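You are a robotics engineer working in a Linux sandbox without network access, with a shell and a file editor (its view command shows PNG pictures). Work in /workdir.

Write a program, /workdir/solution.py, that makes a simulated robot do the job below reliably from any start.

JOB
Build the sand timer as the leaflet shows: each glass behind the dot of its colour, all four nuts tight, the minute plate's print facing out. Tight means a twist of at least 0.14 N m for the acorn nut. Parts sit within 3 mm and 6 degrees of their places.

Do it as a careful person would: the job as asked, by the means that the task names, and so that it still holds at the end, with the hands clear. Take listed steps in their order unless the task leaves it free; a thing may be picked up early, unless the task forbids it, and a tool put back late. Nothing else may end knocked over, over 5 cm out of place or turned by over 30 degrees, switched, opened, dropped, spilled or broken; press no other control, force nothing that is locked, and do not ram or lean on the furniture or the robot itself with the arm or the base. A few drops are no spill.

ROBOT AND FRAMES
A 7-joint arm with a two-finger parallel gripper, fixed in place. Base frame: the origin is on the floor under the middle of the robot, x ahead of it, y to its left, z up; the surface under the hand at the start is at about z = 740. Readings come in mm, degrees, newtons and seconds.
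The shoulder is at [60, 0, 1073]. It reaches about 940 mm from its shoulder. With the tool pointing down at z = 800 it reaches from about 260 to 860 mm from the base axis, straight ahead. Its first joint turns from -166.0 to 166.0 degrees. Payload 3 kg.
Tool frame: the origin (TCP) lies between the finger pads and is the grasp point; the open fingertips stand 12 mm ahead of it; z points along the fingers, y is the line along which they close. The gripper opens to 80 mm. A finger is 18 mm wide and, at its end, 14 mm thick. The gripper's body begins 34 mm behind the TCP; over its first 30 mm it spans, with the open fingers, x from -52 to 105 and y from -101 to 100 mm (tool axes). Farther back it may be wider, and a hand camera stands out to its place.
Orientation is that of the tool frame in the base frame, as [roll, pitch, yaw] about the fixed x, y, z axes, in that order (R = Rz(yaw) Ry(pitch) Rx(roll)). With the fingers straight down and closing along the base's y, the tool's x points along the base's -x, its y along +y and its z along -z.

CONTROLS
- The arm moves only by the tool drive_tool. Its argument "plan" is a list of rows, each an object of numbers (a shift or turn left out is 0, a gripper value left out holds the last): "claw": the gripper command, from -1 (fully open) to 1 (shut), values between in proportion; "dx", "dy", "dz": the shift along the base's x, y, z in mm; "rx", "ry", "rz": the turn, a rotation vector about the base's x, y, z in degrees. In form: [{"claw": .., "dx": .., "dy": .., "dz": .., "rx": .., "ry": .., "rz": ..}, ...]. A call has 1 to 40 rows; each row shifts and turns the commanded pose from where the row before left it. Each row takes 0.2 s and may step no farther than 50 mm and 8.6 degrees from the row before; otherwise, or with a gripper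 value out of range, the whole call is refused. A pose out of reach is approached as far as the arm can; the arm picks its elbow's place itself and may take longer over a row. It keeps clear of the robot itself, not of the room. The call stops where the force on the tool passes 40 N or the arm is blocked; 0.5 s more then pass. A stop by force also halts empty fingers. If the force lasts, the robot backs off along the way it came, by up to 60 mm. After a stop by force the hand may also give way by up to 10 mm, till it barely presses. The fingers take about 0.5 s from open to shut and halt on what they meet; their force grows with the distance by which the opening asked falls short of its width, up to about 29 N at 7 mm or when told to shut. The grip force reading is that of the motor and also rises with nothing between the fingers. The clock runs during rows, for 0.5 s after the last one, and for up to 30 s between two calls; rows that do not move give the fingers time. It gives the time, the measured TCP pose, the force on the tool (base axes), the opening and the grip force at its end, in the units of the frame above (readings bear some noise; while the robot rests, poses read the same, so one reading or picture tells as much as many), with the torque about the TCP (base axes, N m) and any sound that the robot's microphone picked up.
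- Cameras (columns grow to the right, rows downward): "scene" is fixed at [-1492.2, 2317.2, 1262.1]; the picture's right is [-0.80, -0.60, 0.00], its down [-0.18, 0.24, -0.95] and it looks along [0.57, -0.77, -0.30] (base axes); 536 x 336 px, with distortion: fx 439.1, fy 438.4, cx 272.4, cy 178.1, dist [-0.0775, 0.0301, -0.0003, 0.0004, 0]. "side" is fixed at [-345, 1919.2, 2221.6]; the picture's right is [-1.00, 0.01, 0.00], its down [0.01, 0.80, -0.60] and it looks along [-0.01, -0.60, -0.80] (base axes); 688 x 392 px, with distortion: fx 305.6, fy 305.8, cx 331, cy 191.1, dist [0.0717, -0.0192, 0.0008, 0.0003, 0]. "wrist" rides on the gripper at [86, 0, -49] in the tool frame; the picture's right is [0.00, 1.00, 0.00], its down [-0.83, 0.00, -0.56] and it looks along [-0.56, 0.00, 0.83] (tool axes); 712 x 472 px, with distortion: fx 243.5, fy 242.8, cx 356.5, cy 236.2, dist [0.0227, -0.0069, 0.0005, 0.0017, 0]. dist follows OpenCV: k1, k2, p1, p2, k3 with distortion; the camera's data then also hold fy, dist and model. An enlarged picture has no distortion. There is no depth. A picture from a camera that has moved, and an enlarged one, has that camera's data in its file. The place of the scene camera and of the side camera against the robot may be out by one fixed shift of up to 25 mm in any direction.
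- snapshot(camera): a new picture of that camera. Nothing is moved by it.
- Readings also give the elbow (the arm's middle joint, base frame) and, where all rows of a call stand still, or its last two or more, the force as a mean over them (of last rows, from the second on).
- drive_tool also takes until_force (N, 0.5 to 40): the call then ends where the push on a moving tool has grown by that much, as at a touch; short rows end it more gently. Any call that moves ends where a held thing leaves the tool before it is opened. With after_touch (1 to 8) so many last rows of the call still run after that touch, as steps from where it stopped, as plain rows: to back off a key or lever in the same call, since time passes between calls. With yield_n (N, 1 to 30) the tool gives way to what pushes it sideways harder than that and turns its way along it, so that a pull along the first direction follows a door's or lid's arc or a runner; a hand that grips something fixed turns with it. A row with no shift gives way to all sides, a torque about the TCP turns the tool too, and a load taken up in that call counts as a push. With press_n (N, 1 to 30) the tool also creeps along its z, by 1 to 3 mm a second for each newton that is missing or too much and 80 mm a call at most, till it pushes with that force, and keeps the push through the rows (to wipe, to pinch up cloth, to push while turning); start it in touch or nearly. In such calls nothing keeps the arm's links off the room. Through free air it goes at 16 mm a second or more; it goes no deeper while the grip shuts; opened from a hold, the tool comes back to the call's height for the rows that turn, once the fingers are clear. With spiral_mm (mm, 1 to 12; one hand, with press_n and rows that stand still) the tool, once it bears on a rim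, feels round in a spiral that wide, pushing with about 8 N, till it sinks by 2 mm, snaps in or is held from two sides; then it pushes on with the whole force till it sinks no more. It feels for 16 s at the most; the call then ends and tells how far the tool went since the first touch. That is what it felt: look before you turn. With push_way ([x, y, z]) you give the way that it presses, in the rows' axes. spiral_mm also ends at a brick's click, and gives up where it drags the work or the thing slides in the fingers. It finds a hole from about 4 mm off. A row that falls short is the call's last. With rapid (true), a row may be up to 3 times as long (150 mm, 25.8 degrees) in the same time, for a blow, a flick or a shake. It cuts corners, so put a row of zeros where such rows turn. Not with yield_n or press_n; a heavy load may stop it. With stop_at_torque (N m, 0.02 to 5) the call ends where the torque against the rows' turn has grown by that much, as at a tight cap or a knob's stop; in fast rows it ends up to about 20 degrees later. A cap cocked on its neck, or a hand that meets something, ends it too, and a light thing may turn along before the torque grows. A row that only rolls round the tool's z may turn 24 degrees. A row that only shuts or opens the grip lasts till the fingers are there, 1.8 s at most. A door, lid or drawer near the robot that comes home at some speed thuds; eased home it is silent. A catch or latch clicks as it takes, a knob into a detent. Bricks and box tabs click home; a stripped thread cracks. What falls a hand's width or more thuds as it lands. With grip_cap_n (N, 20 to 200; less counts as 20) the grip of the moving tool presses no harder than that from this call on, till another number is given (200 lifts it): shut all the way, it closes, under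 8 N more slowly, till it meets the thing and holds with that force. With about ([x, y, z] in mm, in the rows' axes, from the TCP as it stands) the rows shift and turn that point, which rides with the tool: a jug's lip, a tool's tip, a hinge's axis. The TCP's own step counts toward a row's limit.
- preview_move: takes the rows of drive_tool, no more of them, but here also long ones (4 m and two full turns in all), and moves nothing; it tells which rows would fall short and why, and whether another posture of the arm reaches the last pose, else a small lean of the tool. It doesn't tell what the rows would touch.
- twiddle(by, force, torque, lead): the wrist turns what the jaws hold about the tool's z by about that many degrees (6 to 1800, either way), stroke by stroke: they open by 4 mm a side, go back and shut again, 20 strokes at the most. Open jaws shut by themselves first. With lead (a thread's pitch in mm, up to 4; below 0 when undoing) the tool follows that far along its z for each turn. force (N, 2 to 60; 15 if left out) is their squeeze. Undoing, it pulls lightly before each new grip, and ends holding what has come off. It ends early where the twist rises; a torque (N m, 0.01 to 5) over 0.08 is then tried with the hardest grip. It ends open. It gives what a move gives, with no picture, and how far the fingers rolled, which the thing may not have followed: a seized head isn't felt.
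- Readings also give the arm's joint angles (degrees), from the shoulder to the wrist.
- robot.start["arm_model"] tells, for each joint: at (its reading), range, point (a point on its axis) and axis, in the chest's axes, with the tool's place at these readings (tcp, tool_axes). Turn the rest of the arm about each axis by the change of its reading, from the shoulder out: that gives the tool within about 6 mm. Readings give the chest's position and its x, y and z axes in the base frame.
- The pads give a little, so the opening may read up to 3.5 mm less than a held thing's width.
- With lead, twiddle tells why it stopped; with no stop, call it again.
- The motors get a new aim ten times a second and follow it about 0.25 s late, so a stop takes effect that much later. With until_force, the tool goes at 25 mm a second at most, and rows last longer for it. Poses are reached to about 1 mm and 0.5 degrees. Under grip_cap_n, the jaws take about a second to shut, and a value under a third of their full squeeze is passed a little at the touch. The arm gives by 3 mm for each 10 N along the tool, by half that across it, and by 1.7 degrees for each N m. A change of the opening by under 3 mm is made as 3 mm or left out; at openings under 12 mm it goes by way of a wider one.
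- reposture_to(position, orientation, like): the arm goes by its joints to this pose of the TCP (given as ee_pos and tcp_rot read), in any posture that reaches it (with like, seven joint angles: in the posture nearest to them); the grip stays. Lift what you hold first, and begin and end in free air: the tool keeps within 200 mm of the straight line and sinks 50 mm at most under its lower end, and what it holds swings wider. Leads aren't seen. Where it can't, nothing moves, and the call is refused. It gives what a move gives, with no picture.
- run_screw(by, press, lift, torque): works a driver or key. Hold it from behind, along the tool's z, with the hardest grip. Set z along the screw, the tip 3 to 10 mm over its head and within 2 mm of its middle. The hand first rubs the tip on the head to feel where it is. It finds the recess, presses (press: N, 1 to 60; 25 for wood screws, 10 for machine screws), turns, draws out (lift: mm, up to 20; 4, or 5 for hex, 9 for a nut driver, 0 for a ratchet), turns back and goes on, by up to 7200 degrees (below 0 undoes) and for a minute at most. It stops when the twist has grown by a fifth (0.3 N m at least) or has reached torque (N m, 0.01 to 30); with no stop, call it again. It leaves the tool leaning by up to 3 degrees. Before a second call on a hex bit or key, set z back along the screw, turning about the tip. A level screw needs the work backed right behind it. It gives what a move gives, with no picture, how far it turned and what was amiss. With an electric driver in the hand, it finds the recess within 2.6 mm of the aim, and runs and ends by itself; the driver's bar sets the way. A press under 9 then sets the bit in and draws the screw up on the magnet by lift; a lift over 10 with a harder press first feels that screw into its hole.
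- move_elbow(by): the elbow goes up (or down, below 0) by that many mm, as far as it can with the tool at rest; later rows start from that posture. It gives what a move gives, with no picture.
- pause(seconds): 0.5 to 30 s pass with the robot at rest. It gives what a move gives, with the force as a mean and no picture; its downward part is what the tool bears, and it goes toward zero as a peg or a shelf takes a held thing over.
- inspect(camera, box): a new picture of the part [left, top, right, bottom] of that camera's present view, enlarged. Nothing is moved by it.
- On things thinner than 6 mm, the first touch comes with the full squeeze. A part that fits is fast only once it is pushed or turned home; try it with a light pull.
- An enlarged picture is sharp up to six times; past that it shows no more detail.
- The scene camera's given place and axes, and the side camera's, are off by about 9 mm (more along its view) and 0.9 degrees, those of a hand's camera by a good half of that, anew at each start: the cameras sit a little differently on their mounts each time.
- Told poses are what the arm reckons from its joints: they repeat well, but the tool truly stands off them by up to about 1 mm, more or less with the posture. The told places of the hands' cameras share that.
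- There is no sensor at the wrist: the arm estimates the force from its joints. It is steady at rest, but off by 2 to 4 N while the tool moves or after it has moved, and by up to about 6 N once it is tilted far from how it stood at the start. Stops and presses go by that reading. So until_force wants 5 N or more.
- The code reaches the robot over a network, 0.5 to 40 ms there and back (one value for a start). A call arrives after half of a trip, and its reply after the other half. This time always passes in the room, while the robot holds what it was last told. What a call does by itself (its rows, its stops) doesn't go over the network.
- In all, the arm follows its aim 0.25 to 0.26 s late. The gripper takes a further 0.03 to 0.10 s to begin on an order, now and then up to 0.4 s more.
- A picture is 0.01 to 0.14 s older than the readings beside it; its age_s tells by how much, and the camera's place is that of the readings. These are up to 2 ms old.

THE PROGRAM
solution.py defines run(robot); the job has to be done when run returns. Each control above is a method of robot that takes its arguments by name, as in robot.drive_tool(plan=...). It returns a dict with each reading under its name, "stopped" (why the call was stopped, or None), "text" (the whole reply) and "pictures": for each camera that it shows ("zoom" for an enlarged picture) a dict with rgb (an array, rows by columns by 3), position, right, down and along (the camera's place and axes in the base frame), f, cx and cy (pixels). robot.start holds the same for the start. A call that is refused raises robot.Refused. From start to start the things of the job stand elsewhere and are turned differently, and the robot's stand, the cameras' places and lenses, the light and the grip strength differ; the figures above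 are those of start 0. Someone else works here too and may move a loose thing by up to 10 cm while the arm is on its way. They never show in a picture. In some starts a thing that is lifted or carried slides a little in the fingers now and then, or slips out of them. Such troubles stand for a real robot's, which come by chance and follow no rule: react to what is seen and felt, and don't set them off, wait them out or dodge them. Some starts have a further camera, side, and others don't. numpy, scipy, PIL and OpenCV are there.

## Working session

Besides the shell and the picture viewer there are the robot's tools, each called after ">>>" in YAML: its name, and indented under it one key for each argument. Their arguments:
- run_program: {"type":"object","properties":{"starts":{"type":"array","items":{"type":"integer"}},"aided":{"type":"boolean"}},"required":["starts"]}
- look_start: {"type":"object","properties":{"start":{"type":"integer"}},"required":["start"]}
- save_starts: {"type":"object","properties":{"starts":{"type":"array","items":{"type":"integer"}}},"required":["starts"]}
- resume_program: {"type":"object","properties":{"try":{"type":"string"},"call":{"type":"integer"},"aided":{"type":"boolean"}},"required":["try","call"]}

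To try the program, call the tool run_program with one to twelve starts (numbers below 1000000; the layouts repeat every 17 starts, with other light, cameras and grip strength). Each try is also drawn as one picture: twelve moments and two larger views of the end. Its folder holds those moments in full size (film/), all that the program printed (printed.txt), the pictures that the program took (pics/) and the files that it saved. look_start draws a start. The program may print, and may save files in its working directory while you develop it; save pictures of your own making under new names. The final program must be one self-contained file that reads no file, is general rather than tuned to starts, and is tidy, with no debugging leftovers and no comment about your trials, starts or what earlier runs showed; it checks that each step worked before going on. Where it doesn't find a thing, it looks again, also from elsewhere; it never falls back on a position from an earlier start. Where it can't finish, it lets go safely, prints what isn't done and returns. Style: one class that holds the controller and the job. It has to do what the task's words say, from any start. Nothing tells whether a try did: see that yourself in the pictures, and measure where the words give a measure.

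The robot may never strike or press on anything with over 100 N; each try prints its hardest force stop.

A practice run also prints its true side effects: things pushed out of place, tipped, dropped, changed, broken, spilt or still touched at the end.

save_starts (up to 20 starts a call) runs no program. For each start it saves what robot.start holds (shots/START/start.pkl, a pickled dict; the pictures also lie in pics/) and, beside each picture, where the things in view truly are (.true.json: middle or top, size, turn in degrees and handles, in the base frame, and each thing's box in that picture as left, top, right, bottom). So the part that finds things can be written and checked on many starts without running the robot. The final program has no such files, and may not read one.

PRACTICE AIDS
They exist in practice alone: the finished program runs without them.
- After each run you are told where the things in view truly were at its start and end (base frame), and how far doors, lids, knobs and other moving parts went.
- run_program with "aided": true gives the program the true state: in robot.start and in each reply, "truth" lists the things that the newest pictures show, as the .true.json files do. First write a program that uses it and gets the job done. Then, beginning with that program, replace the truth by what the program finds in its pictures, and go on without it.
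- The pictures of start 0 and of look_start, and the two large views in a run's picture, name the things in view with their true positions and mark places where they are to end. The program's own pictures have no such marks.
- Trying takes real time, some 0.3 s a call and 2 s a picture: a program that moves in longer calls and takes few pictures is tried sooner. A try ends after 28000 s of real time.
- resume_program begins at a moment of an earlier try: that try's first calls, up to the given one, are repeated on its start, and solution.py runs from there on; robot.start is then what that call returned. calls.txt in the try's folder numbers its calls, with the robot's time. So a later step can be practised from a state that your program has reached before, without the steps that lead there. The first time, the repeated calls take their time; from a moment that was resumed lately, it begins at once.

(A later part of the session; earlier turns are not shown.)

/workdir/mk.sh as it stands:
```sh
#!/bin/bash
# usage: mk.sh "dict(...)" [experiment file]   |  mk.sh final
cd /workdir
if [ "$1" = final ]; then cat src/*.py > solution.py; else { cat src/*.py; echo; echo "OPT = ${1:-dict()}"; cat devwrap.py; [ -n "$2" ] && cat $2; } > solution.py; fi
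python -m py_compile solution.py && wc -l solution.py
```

>>> resume_program:
  try: "023_start160"
  call: 397
  aided: true

```text
start 160: the program ran to its end; ended at 523 s after 13 calls; force stops 0; side effects: none; picture: runs/026_start160/film.png
truly, at the start (base frame, mm): timer base middle [620.0, 135.0, 808.0], turned 94.0 degrees; cork seat middle [546.0, 363.0, 750.0], turned -5.0 degrees; blue sand glass middle [838.0, 410.0, 793.0], turned 111.0 degrees; steel cap middle [671.0, 534.0, 753.0], turned 166.0 degrees; cork seat middle [491.0, 128.0, 750.0], turned 143.0 degrees; yellow sand glass middle [764.0, 262.0, 787.0], turned -94.0 degrees; steel cap middle [709.0, 438.0, 753.0], turned -161.0 degrees; cork seat middle [562.0, 437.0, 750.0], turned 103.0 degrees; red sand glass middle [813.0, 476.0, 793.0], turned 111.0 degrees; steel cap middle [621.0, 287.0, 753.0], turned -91.0 degrees; spindle middle [807.0, -106.0, 796.0], turned 89.0 degrees; spindle middle [806.0, -166.0, 796.0], turned 89.0 degrees; spindle middle [804.0, -226.0, 796.0], turned 89.0 degrees; spindle middle [803.0, -286.0, 796.0], turned 89.0 degrees; timer top middle [713.0, -189.0, 764.0], turned 84.0 degrees; minute plate middle [805.0, 148.0, 761.0], turned -91.0 degrees
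truly, at the end (base frame, mm): timer base middle [620.0, 135.0, 808.0], turned 94.0 degrees; blue sand glass middle [611.0, 89.0, 807.0], turned 0.0 degrees; steel cap middle [604.0, 180.0, 856.0], turned -160.0 degrees; yellow sand glass middle [608.0, 135.0, 807.0], turned -110.0 degrees; steel cap middle [608.0, 134.0, 856.0], turned 173.0 degrees; red sand glass middle [604.0, 181.0, 807.0], turned 175.0 degrees; steel cap middle [612.0, 89.0, 856.0], turned -97.0 degrees; spindle middle [585.0, 53.0, 810.0], turned 102.0 degrees; spindle middle [630.0, 217.0, 810.0], turned 123.0 degrees; spindle middle [574.0, 212.0, 810.0], turned 164.0 degrees; timer top middle [608.0, 134.0, 864.0], turned 94.0 degrees; minute plate middle [805.0, 148.0, 761.0], turned -91.0 degrees; acorn nut middle [735.0, 54.0, 750.0], turned 165.0 degrees; slotted block middle [805.0, 148.0, 747.0], turned -91.0 degrees; timer leaflet middle [982.0, 43.0, 873.0], turned -89.0 degrees; holder block middle [838.0, 410.0, 750.0], turned -69.0 degrees
done 14/19 sim 522 real 31 cpu 3
```

```bash
cd /workdir; tail -qn1 runs/02[23]_*/printed.txt; nproc; for r in runs/023_*; do stat -c '%y %n' $r/ck0000.pkl $r/printed.txt | cut -c12-19,36- | tr '\n' ' '; echo; done; grep -c pre-err runs/026_start160/log.txt; grep feel runs/026_start160/log.txt | cut -c1-100
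```

```text
done 19/19 sim 1674 real 3334 cpu 159
done 19/19 sim 1527 real 3035 cpu 129
done 17/19 sim 1305 real 2498 cpu 114
done 17/19 sim 1316 real 2507 cpu 166
done 14/19 sim 546 real 897 cpu 83
done 14/19 sim 605 real 986 cpu 70
done 14/19 sim 553 real 906 cpu 82
done 14/19 sim 499 real 815 cpu 72
done 14/19 sim 613 real 965 cpu 91
done 14/19 sim 607 real 990 cpu 104
done 14/19 sim 596 real 954 cpu 101
done 14/19 sim 500 real 818 cpu 68
2
19:15:51 runs/023_start159/ck0000.pkl 19:30:48 runs/023_start159/printed.txt 
19:15:26 runs/023_start160/ck0000.pkl 19:31:52 runs/023_start160/printed.txt 
19:15:51 runs/023_start162/ck0000.pkl 19:30:58 runs/023_start162/printed.txt 
19:15:52 runs/023_start163/ck0000.pkl 19:29:27 runs/023_start163/printed.txt 
19:15:27 runs/023_start164/ck0000.pkl 19:31:32 runs/023_start164/printed.txt 
19:15:27 runs/023_start165/ck0000.pkl 19:31:57 runs/023_start165/printed.txt 
19:15:27 runs/023_start166/ck0000.pkl 19:31:21 runs/023_start166/printed.txt 
19:15:52 runs/023_start167/ck0000.pkl 19:29:30 runs/023_start167/printed.txt 
1
 405  518.0   feel True short by [ -1.3  -0.8 -13.5] [-0.1 -0.   0.1] F [0.1, 0.1, 3.1]
 406  520.4   feel True short by [-0.6  0.4 -5. ] [-0.1 -0.   0.1] F [-1.0, 0.8, 3.7]
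```

```bash
cd /workdir; df -h . | tail -1; du -sh runs; du -sh runs/022_start153; ./mk.sh "dict(save=True)"
```

```text
/dev/vda        252G  8.9G   73G  11% /
7.4G	runs
408M	runs/022_start153
2042 solution.py
```

>>> run_program:
  starts: [171,173,176,177,178,179,180,181,182,183,184,185]
  aided: false

```text
start 171: the program ran to its end; ended at 1549 s after 758 calls; force stops 0; side effects: none; picture: runs/027_start171/film.png
truly, at the start (base frame, mm): timer base middle [646.0, 38.0, 808.0], turned -99.0 degrees; cork seat middle [446.0, 65.0, 750.0], turned -165.0 degrees; blue sand glass middle [687.0, 285.0, 793.0], turned 75.0 degrees; steel cap middle [534.0, 192.0, 753.0], turned -13.0 degrees; cork seat middle [458.0, 445.0, 750.0], turned 51.0 degrees; yellow sand glass middle [668.0, 217.0, 793.0], turned 75.0 degrees; steel cap middle [698.0, 462.0, 753.0], turned -86.0 degrees; cork seat middle [501.0, 258.0, 750.0], turned -62.0 degrees; red sand glass middle [705.0, 352.0, 793.0], turned 75.0 degrees; steel cap middle [826.0, 343.0, 753.0], turned -173.0 degrees; spindle middle [747.0, -237.0, 796.0], turned 87.0 degrees; spindle middle [744.0, -297.0, 796.0], turned 87.0 degrees; spindle middle [740.0, -356.0, 796.0], turned 87.0 degrees; spindle middle [737.0, -416.0, 796.0], turned 87.0 degrees; timer top middle [650.0, -353.0, 764.0], turned 90.0 degrees; minute plate middle [763.0, 71.0, 761.0], turned -86.0 degrees
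truly, at the end (base frame, mm): timer base middle [645.0, 36.0, 808.0], turned -100.0 degrees; cork seat middle [665.0, 79.0, 764.0], turned 2.0 degrees; blue sand glass middle [665.0, 80.0, 807.0], turned 75.0 degrees; steel cap middle [657.0, 34.0, 856.0], turned -43.0 degrees; cork seat middle [657.0, 34.0, 764.0], turned 37.0 degrees; yellow sand glass middle [657.0, 33.0, 807.0], turned 76.0 degrees; steel cap middle [665.0, 79.0, 856.0], turned -105.0 degrees; cork seat middle [650.0, -11.0, 764.0], turned -72.0 degrees; red sand glass middle [650.0, -11.0, 807.0], turned 75.0 degrees; steel cap middle [650.0, -11.0, 856.0], turned 58.0 degrees; spindle middle [643.0, 117.0, 810.0], turned 137.0 degrees; spindle middle [616.0, -41.0, 810.0], turned 109.0 degrees; spindle middle [698.0, 108.0, 810.0], turned 120.0 degrees; spindle middle [671.0, -50.0, 810.0], turned 165.0 degrees; timer top middle [658.0, 33.0, 864.0], turned 80.0 degrees; minute plate middle [601.0, 43.0, 770.0], turned -99.0 degrees
Trouble: the nut can no longer go in this way
Trouble: the nut can no longer go in this way
Trouble: the nut has slipped out of the fingers
Trouble: the nut can no longer go in this way
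Trouble: the nut can no longer go in this way
The sand timer is built.
done 19/19 sim 1549 real 3102 cpu 110

start 173: the program ran to its end; ended at 1435 s after 661 calls; force stops 0; side effects: none; picture: runs/027_start173/film.png
truly, at the start (base frame, mm): timer base middle [519.0, 35.0, 808.0], turned -15.0 degrees; cork seat middle [634.0, 388.0, 750.0], turned 111.0 degrees; blue sand glass middle [752.0, 327.0, 793.0], turned 88.0 degrees; steel cap middle [567.0, 282.0, 753.0], turned 61.0 degrees; cork seat middle [442.0, 184.0, 750.0], turned 61.0 degrees; yellow sand glass middle [750.0, 257.0, 793.0], turned 88.0 degrees; steel cap middle [507.0, 405.0, 753.0], turned 117.0 degrees; cork seat middle [512.0, 264.0, 750.0], turned 122.0 degrees; red sand glass middle [754.0, 397.0, 793.0], turned 88.0 degrees; steel cap middle [628.0, 195.0, 753.0], turned -142.0 degrees; spindle middle [791.0, -101.0, 796.0], turned 90.0 degrees; spindle middle [791.0, -161.0, 796.0], turned 90.0 degrees; spindle middle [790.0, -221.0, 796.0], turned 90.0 degrees; spindle middle [790.0, -281.0, 796.0], turned 90.0 degrees; timer top middle [713.0, -190.0, 764.0], turned -90.0 degrees; minute plate middle [759.0, 82.0, 761.0], turned -102.0 degrees
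truly, at the end (base frame, mm): timer base middle [514.0, 39.0, 808.0], turned -18.0 degrees; cork seat middle [561.0, 37.0, 764.0], turned 154.0 degrees; blue sand glass middle [474.0, 64.0, 807.0], turned 10.0 degrees; steel cap middle [475.0, 64.0, 856.0], turned -8.0 degrees; cork seat middle [474.0, 64.0, 764.0], turned 2.0 degrees; yellow sand glass middle [518.0, 50.0, 807.0], turned 41.0 degrees; steel cap middle [518.0, 51.0, 856.0], turned 59.0 degrees; cork seat middle [518.0, 51.0, 764.0], turned 34.0 degrees; red sand glass middle [561.0, 37.0, 807.0], turned 1.0 degrees; steel cap middle [561.0, 36.0, 856.0], turned 161.0 degrees; spindle middle [450.0, 102.0, 810.0], turned 141.0 degrees; spindle middle [602.0, 53.0, 810.0], turned 112.0 degrees; spindle middle [433.0, 49.0, 810.0], turned 112.0 degrees; spindle middle [585.0, 1.0, 810.0], turned 162.0 degrees; timer top middle [518.0, 50.0, 864.0], turned 162.0 degrees; minute plate middle [500.0, -4.0, 770.0], turned -18.0 degrees
Trouble: the nut can no longer go in this way
The sand timer is built.
done 19/19 sim 1435 real 2908 cpu 101

start 176: the program ran to its end; ended at 1899 s after 1078 calls; force stops 0; side effects: none; picture: runs/027_start176/film.png
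truly, at the start (base frame, mm): timer base middle [656.0, 7.0, 808.0], turned 104.0 degrees; cork seat middle [758.0, 175.0, 750.0], turned 138.0 degrees; blue sand glass middle [654.0, 347.0, 793.0], turned 94.0 degrees; steel cap middle [659.0, 195.0, 753.0], turned 18.0 degrees; cork seat middle [522.0, 324.0, 750.0], turned 24.0 degrees; yellow sand glass middle [659.0, 277.0, 793.0], turned 94.0 degrees; cork seat middle [536.0, 176.0, 750.0], turned 161.0 degrees; red sand glass middle [746.0, 412.0, 787.0], turned -155.0 degrees; steel cap middle [495.0, 101.0, 753.0], turned 103.0 degrees; spindle middle [754.0, -180.0, 796.0], turned 97.0 degrees; spindle middle [761.0, -240.0, 796.0], turned 97.0 degrees; spindle middle [768.0, -299.0, 796.0], turned 97.0 degrees; spindle middle [775.0, -359.0, 796.0], turned 97.0 degrees; timer top middle [687.0, -279.0, 764.0], turned -83.0 degrees; minute plate middle [780.0, 50.0, 761.0], turned -90.0 degrees; acorn nut middle [537.0, 18.0, 750.0], turned 118.0 degrees
truly, at the end (base frame, mm): timer base middle [548.0, 6.0, 808.0], turned 104.0 degrees; cork seat middle [526.0, 48.0, 764.0], turned 41.0 degrees; blue sand glass middle [548.0, -41.0, 807.0], turned 108.0 degrees; steel cap middle [548.0, -41.0, 856.0], turned -28.0 degrees; cork seat middle [548.0, -41.0, 764.0], turned 68.0 degrees; yellow sand glass middle [537.0, 3.0, 807.0], turned 91.0 degrees; steel cap middle [536.0, 3.0, 856.0], turned -16.0 degrees; cork seat middle [537.0, 4.0, 764.0], turned -165.0 degrees; red sand glass middle [526.0, 47.0, 807.0], turned -131.0 degrees; steel cap middle [526.0, 48.0, 856.0], turned 147.0 degrees; spindle middle [545.0, 88.0, 810.0], turned 124.0 degrees; spindle middle [583.0, -67.0, 810.0], turned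 66.0 degrees; spindle middle [528.0, -81.0, 810.0], turned 105.0 degrees; spindle middle [491.0, 74.0, 810.0], turned 80.0 degrees; timer top middle [537.0, 4.0, 864.0], turned -77.0 degrees; minute plate middle [592.0, 17.0, 770.0], turned 104.0 degrees
Trouble: the spindle has slipped out of the fingers
Trouble: the nut has slipped out of the fingers
Trouble: the nut has slipped out of the fingers
Trouble: the plate can no longer go in this way
Trouble: the plate can no longer go in this way
The sand timer is built.
done 19/19 sim 1899 real 3770 cpu 202

start 177: the program ran to its end; ended at 1854 s after 989 calls; force stops 0; side effects: none; picture: runs/027_start177/film.png
truly, at the start (base frame, mm): timer base middle [620.0, 135.0, 808.0], turned 94.0 degrees; cork seat middle [546.0, 363.0, 750.0], turned -5.0 degrees; blue sand glass middle [838.0, 410.0, 793.0], turned 111.0 degrees; steel cap middle [671.0, 534.0, 753.0], turned 166.0 degrees; cork seat middle [491.0, 128.0, 750.0], turned 143.0 degrees; yellow sand glass middle [764.0, 262.0, 787.0], turned -94.0 degrees; steel cap middle [709.0, 438.0, 753.0], turned -161.0 degrees; cork seat middle [562.0, 437.0, 750.0], turned 103.0 degrees; red sand glass middle [813.0, 476.0, 793.0], turned 111.0 degrees; steel cap middle [621.0, 287.0, 753.0], turned -91.0 degrees; spindle middle [807.0, -106.0, 796.0], turned 89.0 degrees; spindle middle [806.0, -166.0, 796.0], turned 89.0 degrees; spindle middle [804.0, -226.0, 796.0], turned 89.0 degrees; spindle middle [803.0, -286.0, 796.0], turned 89.0 degrees; timer top middle [713.0, -189.0, 764.0], turned 84.0 degrees; minute plate middle [805.0, 148.0, 761.0], turned -91.0 degrees
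truly, at the end (base frame, mm): timer base middle [588.0, 120.0, 808.0], turned 93.0 degrees; cork seat middle [576.0, 119.0, 764.0], turned 10.0 degrees; blue sand glass middle [579.0, 73.0, 807.0], turned 0.0 degrees; steel cap middle [573.0, 165.0, 856.0], turned -161.0 degrees; cork seat middle [573.0, 165.0, 764.0], turned -33.0 degrees; yellow sand glass middle [576.0, 119.0, 807.0], turned -111.0 degrees; steel cap middle [577.0, 119.0, 856.0], turned 172.0 degrees; cork seat middle [579.0, 73.0, 764.0], turned 107.0 degrees; red sand glass middle [572.0, 165.0, 807.0], turned 173.0 degrees; steel cap middle [579.0, 73.0, 856.0], turned -97.0 degrees; spindle middle [553.0, 37.0, 810.0], turned 102.0 degrees; spindle middle [599.0, 201.0, 810.0], turned 122.0 degrees; spindle middle [608.0, 40.0, 810.0], turned 174.0 degrees; spindle middle [543.0, 197.0, 810.0], turned 163.0 degrees; timer top middle [576.0, 119.0, 864.0], turned 94.0 degrees; minute plate middle [633.0, 123.0, 770.0], turned 94.0 degrees
Trouble: the nut has slipped out of the fingers
Trouble: the nut can no longer go in this way
Trouble: the nut can no longer go in this way
Trouble: there is no way to fit a nut
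Trouble: the nut has slipped out of the fingers
Trouble: the nut has slipped out of the fingers
The sand timer is built.
done 19/19 sim 1854 real 3579 cpu 266

start 178: the program ran to its end; ended at 1477 s after 824 calls; force stops 0; side effects: none; picture: runs/027_start178/film.png
truly, at the start (base frame, mm): timer base middle [605.0, 2.0, 808.0], turned -81.0 degrees; cork seat middle [613.0, 169.0, 750.0], turned 146.0 degrees; blue sand glass middle [783.0, 325.0, 793.0], turned 89.0 degrees; steel cap middle [496.0, 342.0, 753.0], turned -21.0 degrees; cork seat middle [759.0, 51.0, 750.0], turned -26.0 degrees; yellow sand glass middle [783.0, 255.0, 793.0], turned 89.0 degrees; steel cap middle [399.0, 317.0, 753.0], turned 25.0 degrees; cork seat middle [452.0, -68.0, 750.0], turned 112.0 degrees; red sand glass middle [600.0, 486.0, 787.0], turned -178.0 degrees; steel cap middle [710.0, 162.0, 753.0], turned -126.0 degrees; spindle middle [719.0, -221.0, 796.0], turned 108.0 degrees; spindle middle [737.0, -278.0, 796.0], turned 108.0 degrees; spindle middle [756.0, -335.0, 796.0], turned 108.0 degrees; spindle middle [775.0, -392.0, 796.0], turned 108.0 degrees; timer top middle [702.0, -418.0, 760.0], turned -72.0 degrees; minute plate middle [747.0, -60.0, 761.0], turned -86.0 degrees
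truly, at the end (base frame, mm): timer base middle [602.0, -2.0, 808.0], turned -83.0 degrees; cork seat middle [609.0, 45.0, 764.0], turned 22.0 degrees; blue sand glass middle [609.0, 45.0, 807.0], turned 116.0 degrees; steel cap middle [609.0, 45.0, 856.0], turned -25.0 degrees; cork seat middle [619.0, -46.0, 764.0], turned 52.0 degrees; yellow sand glass middle [614.0, 0.0, 807.0], turned 86.0 degrees; steel cap middle [615.0, -1.0, 856.0], turned -19.0 degrees; cork seat middle [614.0, 0.0, 764.0], turned 169.0 degrees; red sand glass middle [620.0, -46.0, 807.0], turned 179.0 degrees; steel cap middle [620.0, -46.0, 856.0], turned -145.0 degrees; spindle middle [632.0, 82.0, 810.0], turned 116.0 degrees; spindle middle [596.0, -83.0, 810.0], turned 124.0 degrees; spindle middle [577.0, 75.0, 810.0], turned -156.0 degrees; timer top middle [614.0, 0.0, 864.0], turned -83.0 degrees; minute plate middle [747.0, -60.0, 761.0], turned -86.0 degrees; acorn nut middle [361.0, 283.0, 754.0], turned -170.0 degrees
Trouble: the cap is not where it was
Trouble: the nut can no longer go in this way
Trouble: the nut can no longer go in this way
Trouble: the nut can no longer go in this way
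Trouble: the nut can no longer go in this way
Trouble: the nut can no longer go in this way
Trouble: the nut can no longer go in this way
Trouble: the nut can no longer go in this way
Trouble: the nut can no longer go in this way
Trouble: the nut can no longer go in this way
Trouble: the nut can no longer go in this way
Trouble: the nut can no longer go in this way
Trouble: the nut can no longer go in this way
Trouble: the nut can no longer go in this way
Not done: nut, nut, plate.
done 16/19 sim 1477 real 2827 cpu 126

start 179: the program ran to its end; ended at 1787 s after 925 calls; force stops 0; side effects: none; picture: runs/027_start179/film.png
truly, at the start (base frame, mm): timer base middle [656.0, -17.0, 808.0], turned -95.0 degrees; cork seat middle [603.0, 155.0, 750.0], turned -39.0 degrees; blue sand glass middle [731.0, 256.0, 793.0], turned 125.0 degrees; steel cap middle [440.0, 118.0, 753.0], turned 158.0 degrees; cork seat middle [518.0, 230.0, 750.0], turned -119.0 degrees; yellow sand glass middle [771.0, 198.0, 793.0], turned 125.0 degrees; steel cap middle [504.0, 129.0, 753.0], turned 45.0 degrees; cork seat middle [523.0, -18.0, 750.0], turned -31.0 degrees; red sand glass middle [691.0, 314.0, 793.0], turned 125.0 degrees; steel cap middle [479.0, 282.0, 753.0], turned -9.0 degrees; spindle middle [751.0, -224.0, 796.0], turned 95.0 degrees; spindle middle [756.0, -283.0, 796.0], turned 95.0 degrees; spindle middle [761.0, -343.0, 796.0], turned 95.0 degrees; spindle middle [766.0, -403.0, 796.0], turned 95.0 degrees; timer top middle [681.0, -320.0, 764.0], turned -85.0 degrees; minute plate middle [764.0, -69.0, 761.0], turned -96.0 degrees
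truly, at the end (base frame, mm): timer base middle [654.0, -15.0, 808.0], turned -95.0 degrees; cork seat middle [666.0, -16.0, 764.0], turned -15.0 degrees; blue sand glass middle [670.0, 30.0, 807.0], turned 130.0 degrees; steel cap middle [662.0, -61.0, 856.0], turned 163.0 degrees; cork seat middle [670.0, 30.0, 764.0], turned 55.0 degrees; yellow sand glass middle [666.0, -16.0, 807.0], turned 110.0 degrees; steel cap middle [670.0, 30.0, 856.0], turned 51.0 degrees; cork seat middle [662.0, -62.0, 764.0], turned -6.0 degrees; red sand glass middle [662.0, -62.0, 807.0], turned 130.0 degrees; steel cap middle [666.0, -15.0, 856.0], turned -43.0 degrees; spindle middle [700.0, 62.0, 810.0], turned 121.0 degrees; spindle middle [631.0, -93.0, 810.0], turned 109.0 degrees; spindle middle [644.0, 67.0, 810.0], turned 158.0 degrees; spindle middle [687.0, -98.0, 810.0], turned 80.0 degrees; timer top middle [665.0, -15.0, 864.0], turned -95.0 degrees; minute plate middle [609.0, -11.0, 770.0], turned -94.0 degrees
Trouble: the nut can no longer go in this way
Trouble: the nut can no longer go in this way
Trouble: the nut can no longer go in this way
Trouble: the nut can no longer go in this way
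Trouble: the nut can no longer go in this way
Trouble: the nut can no longer go in this way
Trouble: the nut can no longer go in this way
Trouble: the nut can no longer go in this way
Trouble: the nut can no longer go in this way
Trouble: the nut can no longer go in this way
Trouble: the nut can no longer go in this way
Trouble: the nut can no longer go in this way
Trouble: the nut can no longer go in this way
The sand timer is built.
done 19/19 sim 1787 real 3452 cpu 125

start 180: the program ran to its end; ended at 1448 s after 685 calls; force stops 0; side effects: none; picture: runs/027_start180/film.png
truly, at the start (base frame, mm): timer base middle [648.0, -29.0, 808.0], turned -86.0 degrees; cork seat middle [742.0, 196.0, 750.0], turned -117.0 degrees; blue sand glass middle [670.0, 300.0, 793.0], turned 91.0 degrees; steel cap middle [679.0, 135.0, 753.0], turned -62.0 degrees; cork seat middle [452.0, 240.0, 750.0], turned -81.0 degrees; yellow sand glass middle [671.0, 230.0, 793.0], turned 91.0 degrees; steel cap middle [579.0, 274.0, 753.0], turned 143.0 degrees; cork seat middle [545.0, 403.0, 750.0], turned -3.0 degrees; red sand glass middle [810.0, 334.0, 787.0], turned -115.0 degrees; steel cap middle [511.0, -50.0, 753.0], turned 22.0 degrees; spindle middle [774.0, -231.0, 796.0], turned 81.0 degrees; spindle middle [764.0, -291.0, 796.0], turned 81.0 degrees; spindle middle [755.0, -350.0, 796.0], turned 81.0 degrees; spindle middle [745.0, -409.0, 796.0], turned 81.0 degrees; timer top middle [465.0, -372.0, 746.0], turned -77.0 degrees; minute plate middle [757.0, 43.0, 761.0], turned -85.0 degrees
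truly, at the end (base frame, mm): timer base middle [646.0, -29.0, 808.0], turned -85.0 degrees; cork seat middle [654.0, 18.0, 764.0], turned 148.0 degrees; blue sand glass middle [654.0, 18.0, 807.0], turned 105.0 degrees; steel cap middle [662.0, -73.0, 856.0], turned -68.0 degrees; cork seat middle [659.0, -28.0, 764.0], turned -68.0 degrees; yellow sand glass middle [658.0, -28.0, 807.0], turned 74.0 degrees; steel cap middle [654.0, 18.0, 856.0], turned 147.0 degrees; cork seat middle [662.0, -74.0, 764.0], turned 1.0 degrees; red sand glass middle [662.0, -73.0, 807.0], turned 140.0 degrees; steel cap middle [659.0, -28.0, 856.0], turned 23.0 degrees; spindle middle [679.0, 54.0, 810.0], turned 102.0 degrees; spindle middle [637.0, -110.0, 810.0], turned 98.0 degrees; spindle middle [623.0, 49.0, 810.0], turned 157.0 degrees; spindle middle [693.0, -105.0, 810.0], turned 52.0 degrees; timer top middle [658.0, -27.0, 864.0], turned 95.0 degrees; minute plate middle [602.0, -33.0, 770.0], turned -85.0 degrees
Trouble: the nut can no longer go in this way
The sand timer is built.
done 19/19 sim 1448 real 2825 cpu 103

start 181: the program ran to its end; ended at 1587 s after 784 calls; force stops 0; side effects: none; picture: runs/027_start181/film.png
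truly, at the start (base frame, mm): timer base middle [429.0, 37.0, 808.0], turned -11.0 degrees; blue sand glass middle [700.0, 300.0, 793.0], turned 86.0 degrees; steel cap middle [458.0, 146.0, 753.0], turned 5.0 degrees; cork seat middle [715.0, 74.0, 750.0], turned 75.0 degrees; yellow sand glass middle [695.0, 231.0, 793.0], turned 86.0 degrees; cork seat middle [595.0, 120.0, 750.0], turned 92.0 degrees; red sand glass middle [705.0, 370.0, 793.0], turned 86.0 degrees; steel cap middle [878.0, 344.0, 753.0], turned 23.0 degrees; spindle middle [780.0, -151.0, 796.0], turned 86.0 degrees; spindle middle [776.0, -210.0, 796.0], turned 86.0 degrees; spindle middle [772.0, -270.0, 796.0], turned 86.0 degrees; spindle middle [768.0, -330.0, 796.0], turned 86.0 degrees; timer top middle [697.0, -235.0, 764.0], turned -94.0 degrees; minute plate middle [785.0, 101.0, 761.0], turned -89.0 degrees; acorn nut middle [597.0, -4.0, 750.0], turned 49.0 degrees; acorn nut middle [511.0, -138.0, 750.0], turned -103.0 degrees
truly, at the end (base frame, mm): timer base middle [481.0, 21.0, 808.0], turned -9.0 degrees; cork seat middle [528.0, 25.0, 764.0], turned 126.0 degrees; blue sand glass middle [438.0, 39.0, 807.0], turned 16.0 degrees; steel cap middle [484.0, 33.0, 856.0], turned 136.0 degrees; cork seat middle [483.0, 33.0, 764.0], turned 15.0 degrees; yellow sand glass middle [483.0, 32.0, 807.0], turned 46.0 degrees; steel cap middle [529.0, 25.0, 856.0], turned -152.0 degrees; cork seat middle [438.0, 40.0, 764.0], turned 3.0 degrees; red sand glass middle [529.0, 26.0, 807.0], turned 12.0 degrees; steel cap middle [438.0, 40.0, 856.0], turned -96.0 degrees; spindle middle [557.0, -7.0, 810.0], turned 158.0 degrees; spindle middle [566.0, 48.0, 810.0], turned 107.0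 degrees; spindle middle [408.0, 74.0, 810.0], turned -168.0 degrees; spindle middle [400.0, 17.0, 810.0], turned 17.0 degrees; timer top middle [483.0, 33.0, 864.0], turned 171.0 degrees; minute plate middle [474.0, -23.0, 770.0], turned -9.0 degrees
Trouble: the glass has slipped out of the fingers
Trouble: the nut has slipped out of the fingers
The sand timer is built.
done 19/19 sim 1587 real 3188 cpu 136

start 182: the program ran to its end; ended at 1573 s after 706 calls; force stops 0; side effects: none; picture: runs/027_start182/film.png
truly, at the start (base frame, mm): timer base middle [610.0, -90.0, 808.0], turned -88.0 degrees; cork seat middle [672.0, 270.0, 750.0], turned -139.0 degrees; blue sand glass middle [592.0, 187.0, 793.0], turned 88.0 degrees; steel cap middle [435.0, 264.0, 753.0], turned -17.0 degrees; cork seat middle [500.0, 428.0, 750.0], turned 173.0 degrees; yellow sand glass middle [589.0, 117.0, 793.0], turned 88.0 degrees; steel cap middle [712.0, 24.0, 753.0], turned 92.0 degrees; cork seat middle [727.0, 164.0, 750.0], turned 140.0 degrees; red sand glass middle [778.0, 395.0, 787.0], turned 78.0 degrees; steel cap middle [497.0, -152.0, 753.0], turned 58.0 degrees; spindle middle [765.0, -300.0, 796.0], turned 84.0 degrees; spindle middle [759.0, -360.0, 796.0], turned 84.0 degrees; spindle middle [752.0, -419.0, 796.0], turned 84.0 degrees; spindle middle [746.0, -479.0, 796.0], turned 84.0 degrees; timer top middle [678.0, -381.0, 764.0], turned -96.0 degrees; minute plate middle [746.0, -86.0, 761.0], turned -83.0 degrees
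truly, at the end (base frame, mm): timer base middle [583.0, -89.0, 808.0], turned -89.0 degrees; cork seat middle [595.0, -43.0, 764.0], turned 32.0 degrees; blue sand glass middle [595.0, -43.0, 807.0], turned 108.0 degrees; steel cap middle [595.0, -43.0, 856.0], turned -33.0 degrees; cork seat middle [595.0, -89.0, 764.0], turned 173.0 degrees; yellow sand glass middle [595.0, -89.0, 807.0], turned 78.0 degrees; steel cap middle [596.0, -135.0, 856.0], turned 83.0 degrees; cork seat middle [596.0, -135.0, 764.0], turned -180.0 degrees; red sand glass middle [596.0, -135.0, 807.0], turned -41.0 degrees; steel cap middle [595.0, -89.0, 856.0], turned 67.0 degrees; spindle middle [621.0, -9.0, 810.0], turned 113.0 degrees; spindle middle [567.0, -169.0, 810.0], turned 94.0 degrees; spindle middle [623.0, -169.0, 810.0], turned 64.0 degrees; spindle middle [566.0, -10.0, 810.0], turned 74.0 degrees; timer top middle [594.0, -89.0, 864.0], turned -89.0 degrees; minute plate middle [538.0, -89.0, 770.0], turned -89.0 degrees
Trouble: the cap is not where it was
Trouble: the nut can no longer go in this way
The sand timer is built.
done 19/19 sim 1573 real 3243 cpu 126

start 183: the program ran to its end; ended at 1498 s after 668 calls; force stops 0; side effects: none; picture: runs/027_start183/film.png
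truly, at the start (base frame, mm): timer base middle [644.0, -9.0, 808.0], turned 57.0 degrees; cork seat middle [418.0, 290.0, 750.0], turned 34.0 degrees; blue sand glass middle [738.0, 319.0, 793.0], turned 91.0 degrees; steel cap middle [597.0, 218.0, 753.0], turned 164.0 degrees; cork seat middle [867.0, 354.0, 750.0], turned 8.0 degrees; yellow sand glass middle [738.0, 249.0, 793.0], turned 91.0 degrees; steel cap middle [668.0, 376.0, 753.0], turned 104.0 degrees; cork seat middle [532.0, 156.0, 750.0], turned 90.0 degrees; red sand glass middle [737.0, 389.0, 793.0], turned 91.0 degrees; steel cap middle [778.0, 155.0, 753.0], turned 18.0 degrees; spindle middle [825.0, -224.0, 796.0], turned 78.0 degrees; spindle middle [812.0, -282.0, 796.0], turned 78.0 degrees; spindle middle [799.0, -341.0, 796.0], turned 78.0 degrees; spindle middle [786.0, -399.0, 796.0], turned 78.0 degrees; timer top middle [730.0, -295.0, 764.0], turned -102.0 degrees; minute plate middle [840.0, 58.0, 761.0], turned -88.0 degrees
truly, at the end (base frame, mm): timer base middle [641.0, -9.0, 808.0], turned 57.0 degrees; cork seat middle [606.0, -41.0, 764.0], turned -16.0 degrees; blue sand glass middle [606.0, -41.0, 807.0], turned 67.0 degrees; steel cap middle [631.0, -3.0, 856.0], turned 141.0 degrees; cork seat middle [656.0, 36.0, 764.0], turned 105.0 degrees; yellow sand glass middle [631.0, -2.0, 807.0], turned 68.0 degrees; steel cap middle [607.0, -41.0, 856.0], turned 120.0 degrees; cork seat middle [631.0, -2.0, 764.0], turned 87.0 degrees; red sand glass middle [656.0, 35.0, 807.0], turned 67.0 degrees; steel cap middle [657.0, 36.0, 856.0], turned 56.0 degrees; spindle middle [563.0, -54.0, 810.0], turned 85.0 degrees; spindle middle [652.0, 80.0, 810.0], turned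 114.0 degrees; spindle middle [698.0, 49.0, 810.0], turned 129.0 degrees; spindle middle [610.0, -84.0, 810.0], turned -88.0 degrees; timer top middle [631.0, -3.0, 864.0], turned -123.0 degrees; minute plate middle [679.0, -33.0, 770.0], turned 57.0 degrees
The sand timer is built.
done 19/19 sim 1498 real 3027 cpu 119

start 184: the program ran to its end; ended at 1487 s after 648 calls; force stops 0; side effects: none; picture: runs/027_start184/film.png
truly, at the start (base frame, mm): timer base middle [627.0, 82.0, 808.0], turned 74.0 degrees; cork seat middle [583.0, 319.0, 750.0], turned 136.0 degrees; blue sand glass middle [696.0, 379.0, 793.0], turned 114.0 degrees; cork seat middle [492.0, 377.0, 750.0], turned 174.0 degrees; yellow sand glass middle [724.0, 315.0, 793.0], turned 114.0 degrees; steel cap middle [819.0, 364.0, 753.0], turned -135.0 degrees; cork seat middle [759.0, 162.0, 750.0], turned 49.0 degrees; red sand glass middle [667.0, 443.0, 793.0], turned 114.0 degrees; steel cap middle [432.0, 123.0, 753.0], turned 142.0 degrees; spindle middle [732.0, -190.0, 796.0], turned 92.0 degrees; spindle middle [734.0, -249.0, 796.0], turned 92.0 degrees; spindle middle [736.0, -309.0, 796.0], turned 92.0 degrees; spindle middle [737.0, -369.0, 796.0], turned 92.0 degrees; timer top middle [483.0, -228.0, 746.0], turned 89.0 degrees; minute plate middle [766.0, 60.0, 761.0], turned -73.0 degrees; acorn nut middle [572.0, -127.0, 750.0], turned 105.0 degrees
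truly, at the end (base frame, mm): timer base middle [578.0, 81.0, 808.0], turned 73.0 degrees; cork seat middle [553.0, 40.0, 764.0], turned 117.0 degrees; blue sand glass middle [553.0, 40.0, 807.0], turned 97.0 degrees; steel cap middle [567.0, 84.0, 856.0], turned -110.0 degrees; cork seat middle [566.0, 84.0, 764.0], turned 156.0 degrees; yellow sand glass middle [567.0, 84.0, 807.0], turned 96.0 degrees; steel cap middle [553.0, 40.0, 856.0], turned 108.0 degrees; cork seat middle [579.0, 128.0, 764.0], turned -91.0 degrees; red sand glass middle [580.0, 127.0, 807.0], turned 96.0 degrees; steel cap middle [580.0, 127.0, 856.0], turned 134.0 degrees; spindle middle [616.0, 153.0, 810.0], turned 127.0 degrees; spindle middle [562.0, 168.0, 810.0], turned 145.0 degrees; spindle middle [517.0, 16.0, 810.0], turned 115.0 degrees; spindle middle [570.0, -1.0, 810.0], turned 145.0 degrees; timer top middle [566.0, 84.0, 864.0], turned 73.0 degrees; minute plate middle [621.0, 68.0, 770.0], turned 73.0 degrees
The sand timer is built.
done 19/19 sim 1487 real 3011 cpu 117

start 185: the program ran to its end; ended at 1656 s after 776 calls; force stops 0; side effects: none; picture: runs/027_start185/film.png
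truly, at the start (base frame, mm): timer base middle [458.0, 531.0, 808.0], turned -50.0 degrees; cork seat middle [30.0, 669.0, 750.0], turned -116.0 degrees; blue sand glass middle [257.0, 758.0, 793.0], turned 149.0 degrees; steel cap middle [346.0, 461.0, 753.0], turned 104.0 degrees; cork seat middle [469.0, 678.0, 750.0], turned -133.0 degrees; yellow sand glass middle [317.0, 722.0, 793.0], turned 149.0 degrees; cork seat middle [394.0, 423.0, 750.0], turned 4.0 degrees; red sand glass middle [198.0, 795.0, 793.0], turned 149.0 degrees; steel cap middle [338.0, 627.0, 753.0], turned 28.0 degrees; spindle middle [668.0, 491.0, 796.0], turned 139.0 degrees; spindle middle [714.0, 452.0, 796.0], turned 139.0 degrees; spindle middle [759.0, 413.0, 796.0], turned 139.0 degrees; spindle middle [805.0, 374.0, 796.0], turned 139.0 degrees; timer top middle [699.0, 308.0, 763.0], turned -41.0 degrees; minute plate middle [540.0, 614.0, 761.0], turned -63.0 degrees; acorn nut middle [407.0, 336.0, 750.0], turned 121.0 degrees
truly, at the end (base frame, mm): timer base middle [396.0, 497.0, 808.0], turned -50.0 degrees; cork seat middle [404.0, 505.0, 764.0], turned -128.0 degrees; blue sand glass middle [376.0, 540.0, 807.0], turned 169.0 degrees; steel cap middle [376.0, 540.0, 856.0], turned 104.0 degrees; cork seat middle [375.0, 540.0, 764.0], turned -52.0 degrees; yellow sand glass middle [404.0, 505.0, 807.0], turned 129.0 degrees; steel cap middle [404.0, 505.0, 856.0], turned -168.0 degrees; cork seat middle [435.0, 469.0, 764.0], turned 14.0 degrees; red sand glass middle [435.0, 469.0, 807.0], turned -21.0 degrees; steel cap middle [435.0, 470.0, 856.0], turned 28.0 degrees; spindle middle [331.0, 547.0, 810.0], turned -170.0 degrees; spindle middle [436.0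, 425.0, 810.0], turned 150.0 degrees; spindle middle [374.0, 583.0, 810.0], turned 145.0 degrees; timer top middle [404.0, 505.0, 864.0], turned 130.0 degrees; minute plate middle [361.0, 468.0, 770.0], turned -50.0 degrees; acorn nut middle [374.0, 584.0, 884.0], turned -173.0 degrees
Trouble: the seat is not where it was
Trouble: the nut can no longer go in this way
Trouble: the nut can no longer go in this way
Trouble: the nut can no longer go in this way
The sand timer is built.
done 19/19 sim 1656 real 3318 cpu 141
```

```bash
cd /workdir; grep -B7 -A12 -m2 "no longer" runs/027_start178/log.txt | cut -c1-200; for r in runs/027_*; do echo $r; grep -B1 "no longer" $r/log.txt | grep held | cut -c1-130 | head -4; done
```

```text
 461  574.2   grip 0 -> 20.9 26.5
 462  575.4 -- cpu 1.0
 462  575.4 INSTALL nut at [ 80.   28.  135.7] tilt [-0.1  0. ] merit -2
 462  575.4   path [50, 50, 50, 95, 155, 155, 155, 155, 155, 181, 181] cpu 0.2
 464  579.6   carried in 4.2 joints off [-5.4 -0.   5.8 -0.  -2.6  0.1  1.8] err [ 0.1 -0.3 -0.3  0.1  0.1  0. ]
 465  579.6   base score 0.90 d [-0.5 -0.1 -0.5 -0. ] 
 466  579.6   held nut match 0.74 -> 0.90 d [-2.3  0.2  1.6  0.   0.1 -0. ] free 0.91 [ 0.2  0.  -0.1] 
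 466  579.6 TROUBLE the nut can no longer go in this way
 466  579.6 -- cpu 0.9
 466  579.6 SET DOWN nut
 467  579.6   held nut match 0.90 -> 0.89 d [ 0.3  0.1  0.   0.1  0.2 -0. ] free 0.89 [ 0.1  0.  -0.1] 
 467  579.6   path [179, 155, 155, 155, 155, 155, 155, 155, 155, 155, 110, 110, 110, 95, 50, 50, 50, 50, 50, 50, 25] cpu 0.3
 469  587.1   carried in 7.5 joints off [-21.6   1.2  16.2  -1.  -25.6   1.5  19. ] err [ 0.3 -1.1 -0.3 -0.1 -0.1  0.1]
 470  588.6   feel False short by [ 0.3 -0.8 -0.3] [-0.1 -0.1  0.1] F [1.3, 0.2, 0.2]
 471  590.5    drive_tool pos [354.6, 283.7, 754.0] F [0.3, -0.4, 0.1] gap 20.9 stopped in row 6: the force on the tool changed by as much as was aske []
 471  590.5   feel True short by [ 0.6 -1.2 -2.1] [ 0.  -0.1  0.1] F [0.3, -0.4, 0.1]
 472  591.2   grip 32 -> 31.9 0.0
 473  592.3   at [354.3 286.  752.3] True
 473  592.3 -- cpu 1.0
 474  594.7 TAKE nut yellow [354.3 286.  752.3] upright tilt [0. 0.] merit -2
--
 482  603.9   grip 0 -> 20.6 26.0
 483  605.0 -- cpu 1.1
 483  605.0 INSTALL nut at [ 80.   28.  135.7] tilt [-0.1  0. ] merit -1
 483  605.0   path [50, 50, 50, 50, 50, 50, 95, 110, 110, 110, 140, 155, 155, 155, 155, 155, 155, 155, 155, 180, 180] cpu 0.4
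 485  611.2   carried in 6.2 joints off [ 20.2   1.1 -21.   -0.1   9.    0.5  -5.9] err [ 0.3  0.1 -1.2  0.2  0.   0.1]
 486  611.2   base score 0.89 d [ 0.1 -0.1  0.1  0. ] 
 487  611.2   held nut match 0.50 -> 0.89 d [-1.2  0.1  1.7  0.1  0.1 -0. ] free 0.89 [ 0.1  0.  -0. ] 
 487  611.2 TROUBLE the nut can no longer go in this way
 487  611.2 -- cpu 1.2
 487  611.2 SET DOWN nut
 488  611.2   held nut match 0.88 -> 0.88 d [ 0.   0.  -0.1  0.1  0.1 -0. ] free 0.88 [ 0. -0. -0.] 
 488  611.2   path [179, 155, 155, 155, 155, 155, 155, 155, 155, 140, 110, 110, 110, 95, 50, 50, 50, 50, 50, 50, 25] cpu 0.4
 490  618.7   carried in 7.5 joints off [-1.1 -0.   0.9  0.  -0.4  0.1 -0.1] err [-0.7  0.5 -0.3 -0.1 -0.1 -0.2]
 491  620.3   feel False short by [-0.8  0.8 -0.7] [-0.1 -0.2 -0.1] F [-0.7, 0.2, 0.1]
 492  622.2    drive_tool pos [355.9, 282.9, 755.1] F [-0.6, 0.3, -0.2] gap 20.6 stopped in row 6: the force on the tool changed by as much as was aske []
 492  622.2   feel True short by [-0.7  0.7 -2.5] [-0.1 -0.2 -0.1] F [-0.6, 0.3, -0.2]
 493  623.2   grip 32 -> 31.6 0.1
 494  624.3   at [355.7 284.1 752.6] True
 494  624.3 -- cpu 1.1
 495  626.7 TAKE nut yellow [355.7 284.1 752.6] upright tilt [0. 0.] merit -2
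runs/027_start171
 422  511.1   held nut match 0.76 -> 0.90 d [-2.3  0.   1.2  0.   0.1 -0. ] free 0.90 [ 0.2 -0.  -0.2] 
 443  540.9   held nut match 0.69 -> 0.87 d [-2.4  0.1  1.2  0.   0.1 -0. ] free 0.87 [ 0.2 -0.  -0.2] 
 548  799.8   held nut match 0.66 -> 0.87 d [-2.4 -0.1  1.3 -0.1  0.3  0. ] free 0.88 [ 0.3 -0.1 -0.2] 
 621 1053.1   held nut match 0.66 -> 0.87 d [-2.6  0.1  1.2  0.   0.1 -0. ] free 0.88 [ 0.2 -0.  -0.1] 
runs/027_start173
 473  731.8   held nut match 0.72 -> 0.89 d [-2.2  0.4  1.5  0.1  0.2  0. ] free 0.90 [ 0.3  0.  -0.2] 
runs/027_start176
runs/027_start177
 597 1045.5   held nut match 0.56 -> 0.89 d [-1.7  0.4  2.8  0.1  4.  -0. ] free 0.90 [ 0.1  0.  -0.1] 
 618 1075.4   held nut match 0.34 -> 0.92 d [-1.2  0.2  2.9 -0.   4.   0. ] free 0.92 [-0.1  0.   0.1] 
runs/027_start178
 466  579.6   held nut match 0.74 -> 0.90 d [-2.3  0.2  1.6  0.   0.1 -0. ] free 0.91 [ 0.2  0.  -0.1] 
 487  611.2   held nut match 0.50 -> 0.89 d [-1.2  0.1  1.7  0.1  0.1 -0. ] free 0.89 [ 0.1  0.  -0. ] 
 508  642.8   held nut match 0.71 -> 0.88 d [-2.3  0.5  1.3  0.2  0.1  0. ] free 0.89 [ 0.3  0.  -0.2] 
 564  887.9   held nut match 0.75 -> 0.92 d [-2.4  0.3  1.5  0.2  0.  -0. ] free 0.92 [ 0.3  0.  -0.1] 
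runs/027_start179
 425  514.3   held nut match 0.69 -> 0.87 d [-1.3  0.5  1.6  0.1  0.1 -0. ] free 0.86 [ 0.   0.1 -0. ] 
 484  720.6   held nut match 0.73 -> 0.90 d [-1.4 -0.   1.6  0.   0.1 -0. ] free 0.90 [ 0. -0. -0.] 
 505  750.1   held nut match 0.72 -> 0.89 d [-1.8  0.5  1.3  0.   0.1 -0. ] free 0.90 [-0.  0.  0.] 
 526  778.5   held nut match 0.81 -> 0.89 d [-1.3  0.3  1.7  0.   3.9 -0. ] free 0.88 [-0.2  0.   0.1] 
runs/027_start180
 601 1195.3   held nut match 0.82 -> 0.89 d [-2.1  0.   1.4 -0.   0.3 -0. ] free 0.91 [ 0.3 -0.  -0.2] 
runs/027_start181
runs/027_start182
 471  573.2   held nut match 0.74 -> 0.89 d [-1.6  0.4  1.3  0.1  0.3 -0. ] free 0.89 [ 0.  0. -0.] 
runs/027_start183
runs/027_start184
runs/027_start185
 484  626.9   held nut match 0.72 -> 0.90 d [-1.4  0.4  1.5  0.2  0.3 -0. ] free 0.89 [ 0.  0. -0.] 
 540  836.8   held nut match 0.67 -> 0.89 d [-2.4  0.5  1.5  0.2  0.2 -0. ] free 0.90 [ 0.2  0.  -0.1] 
 613 1081.9   held nut match 0.78 -> 0.89 d [-1.7  0.3  1.3  0.1  0.  -0. ] free 0.88 [-0.  0.  0.] 
```

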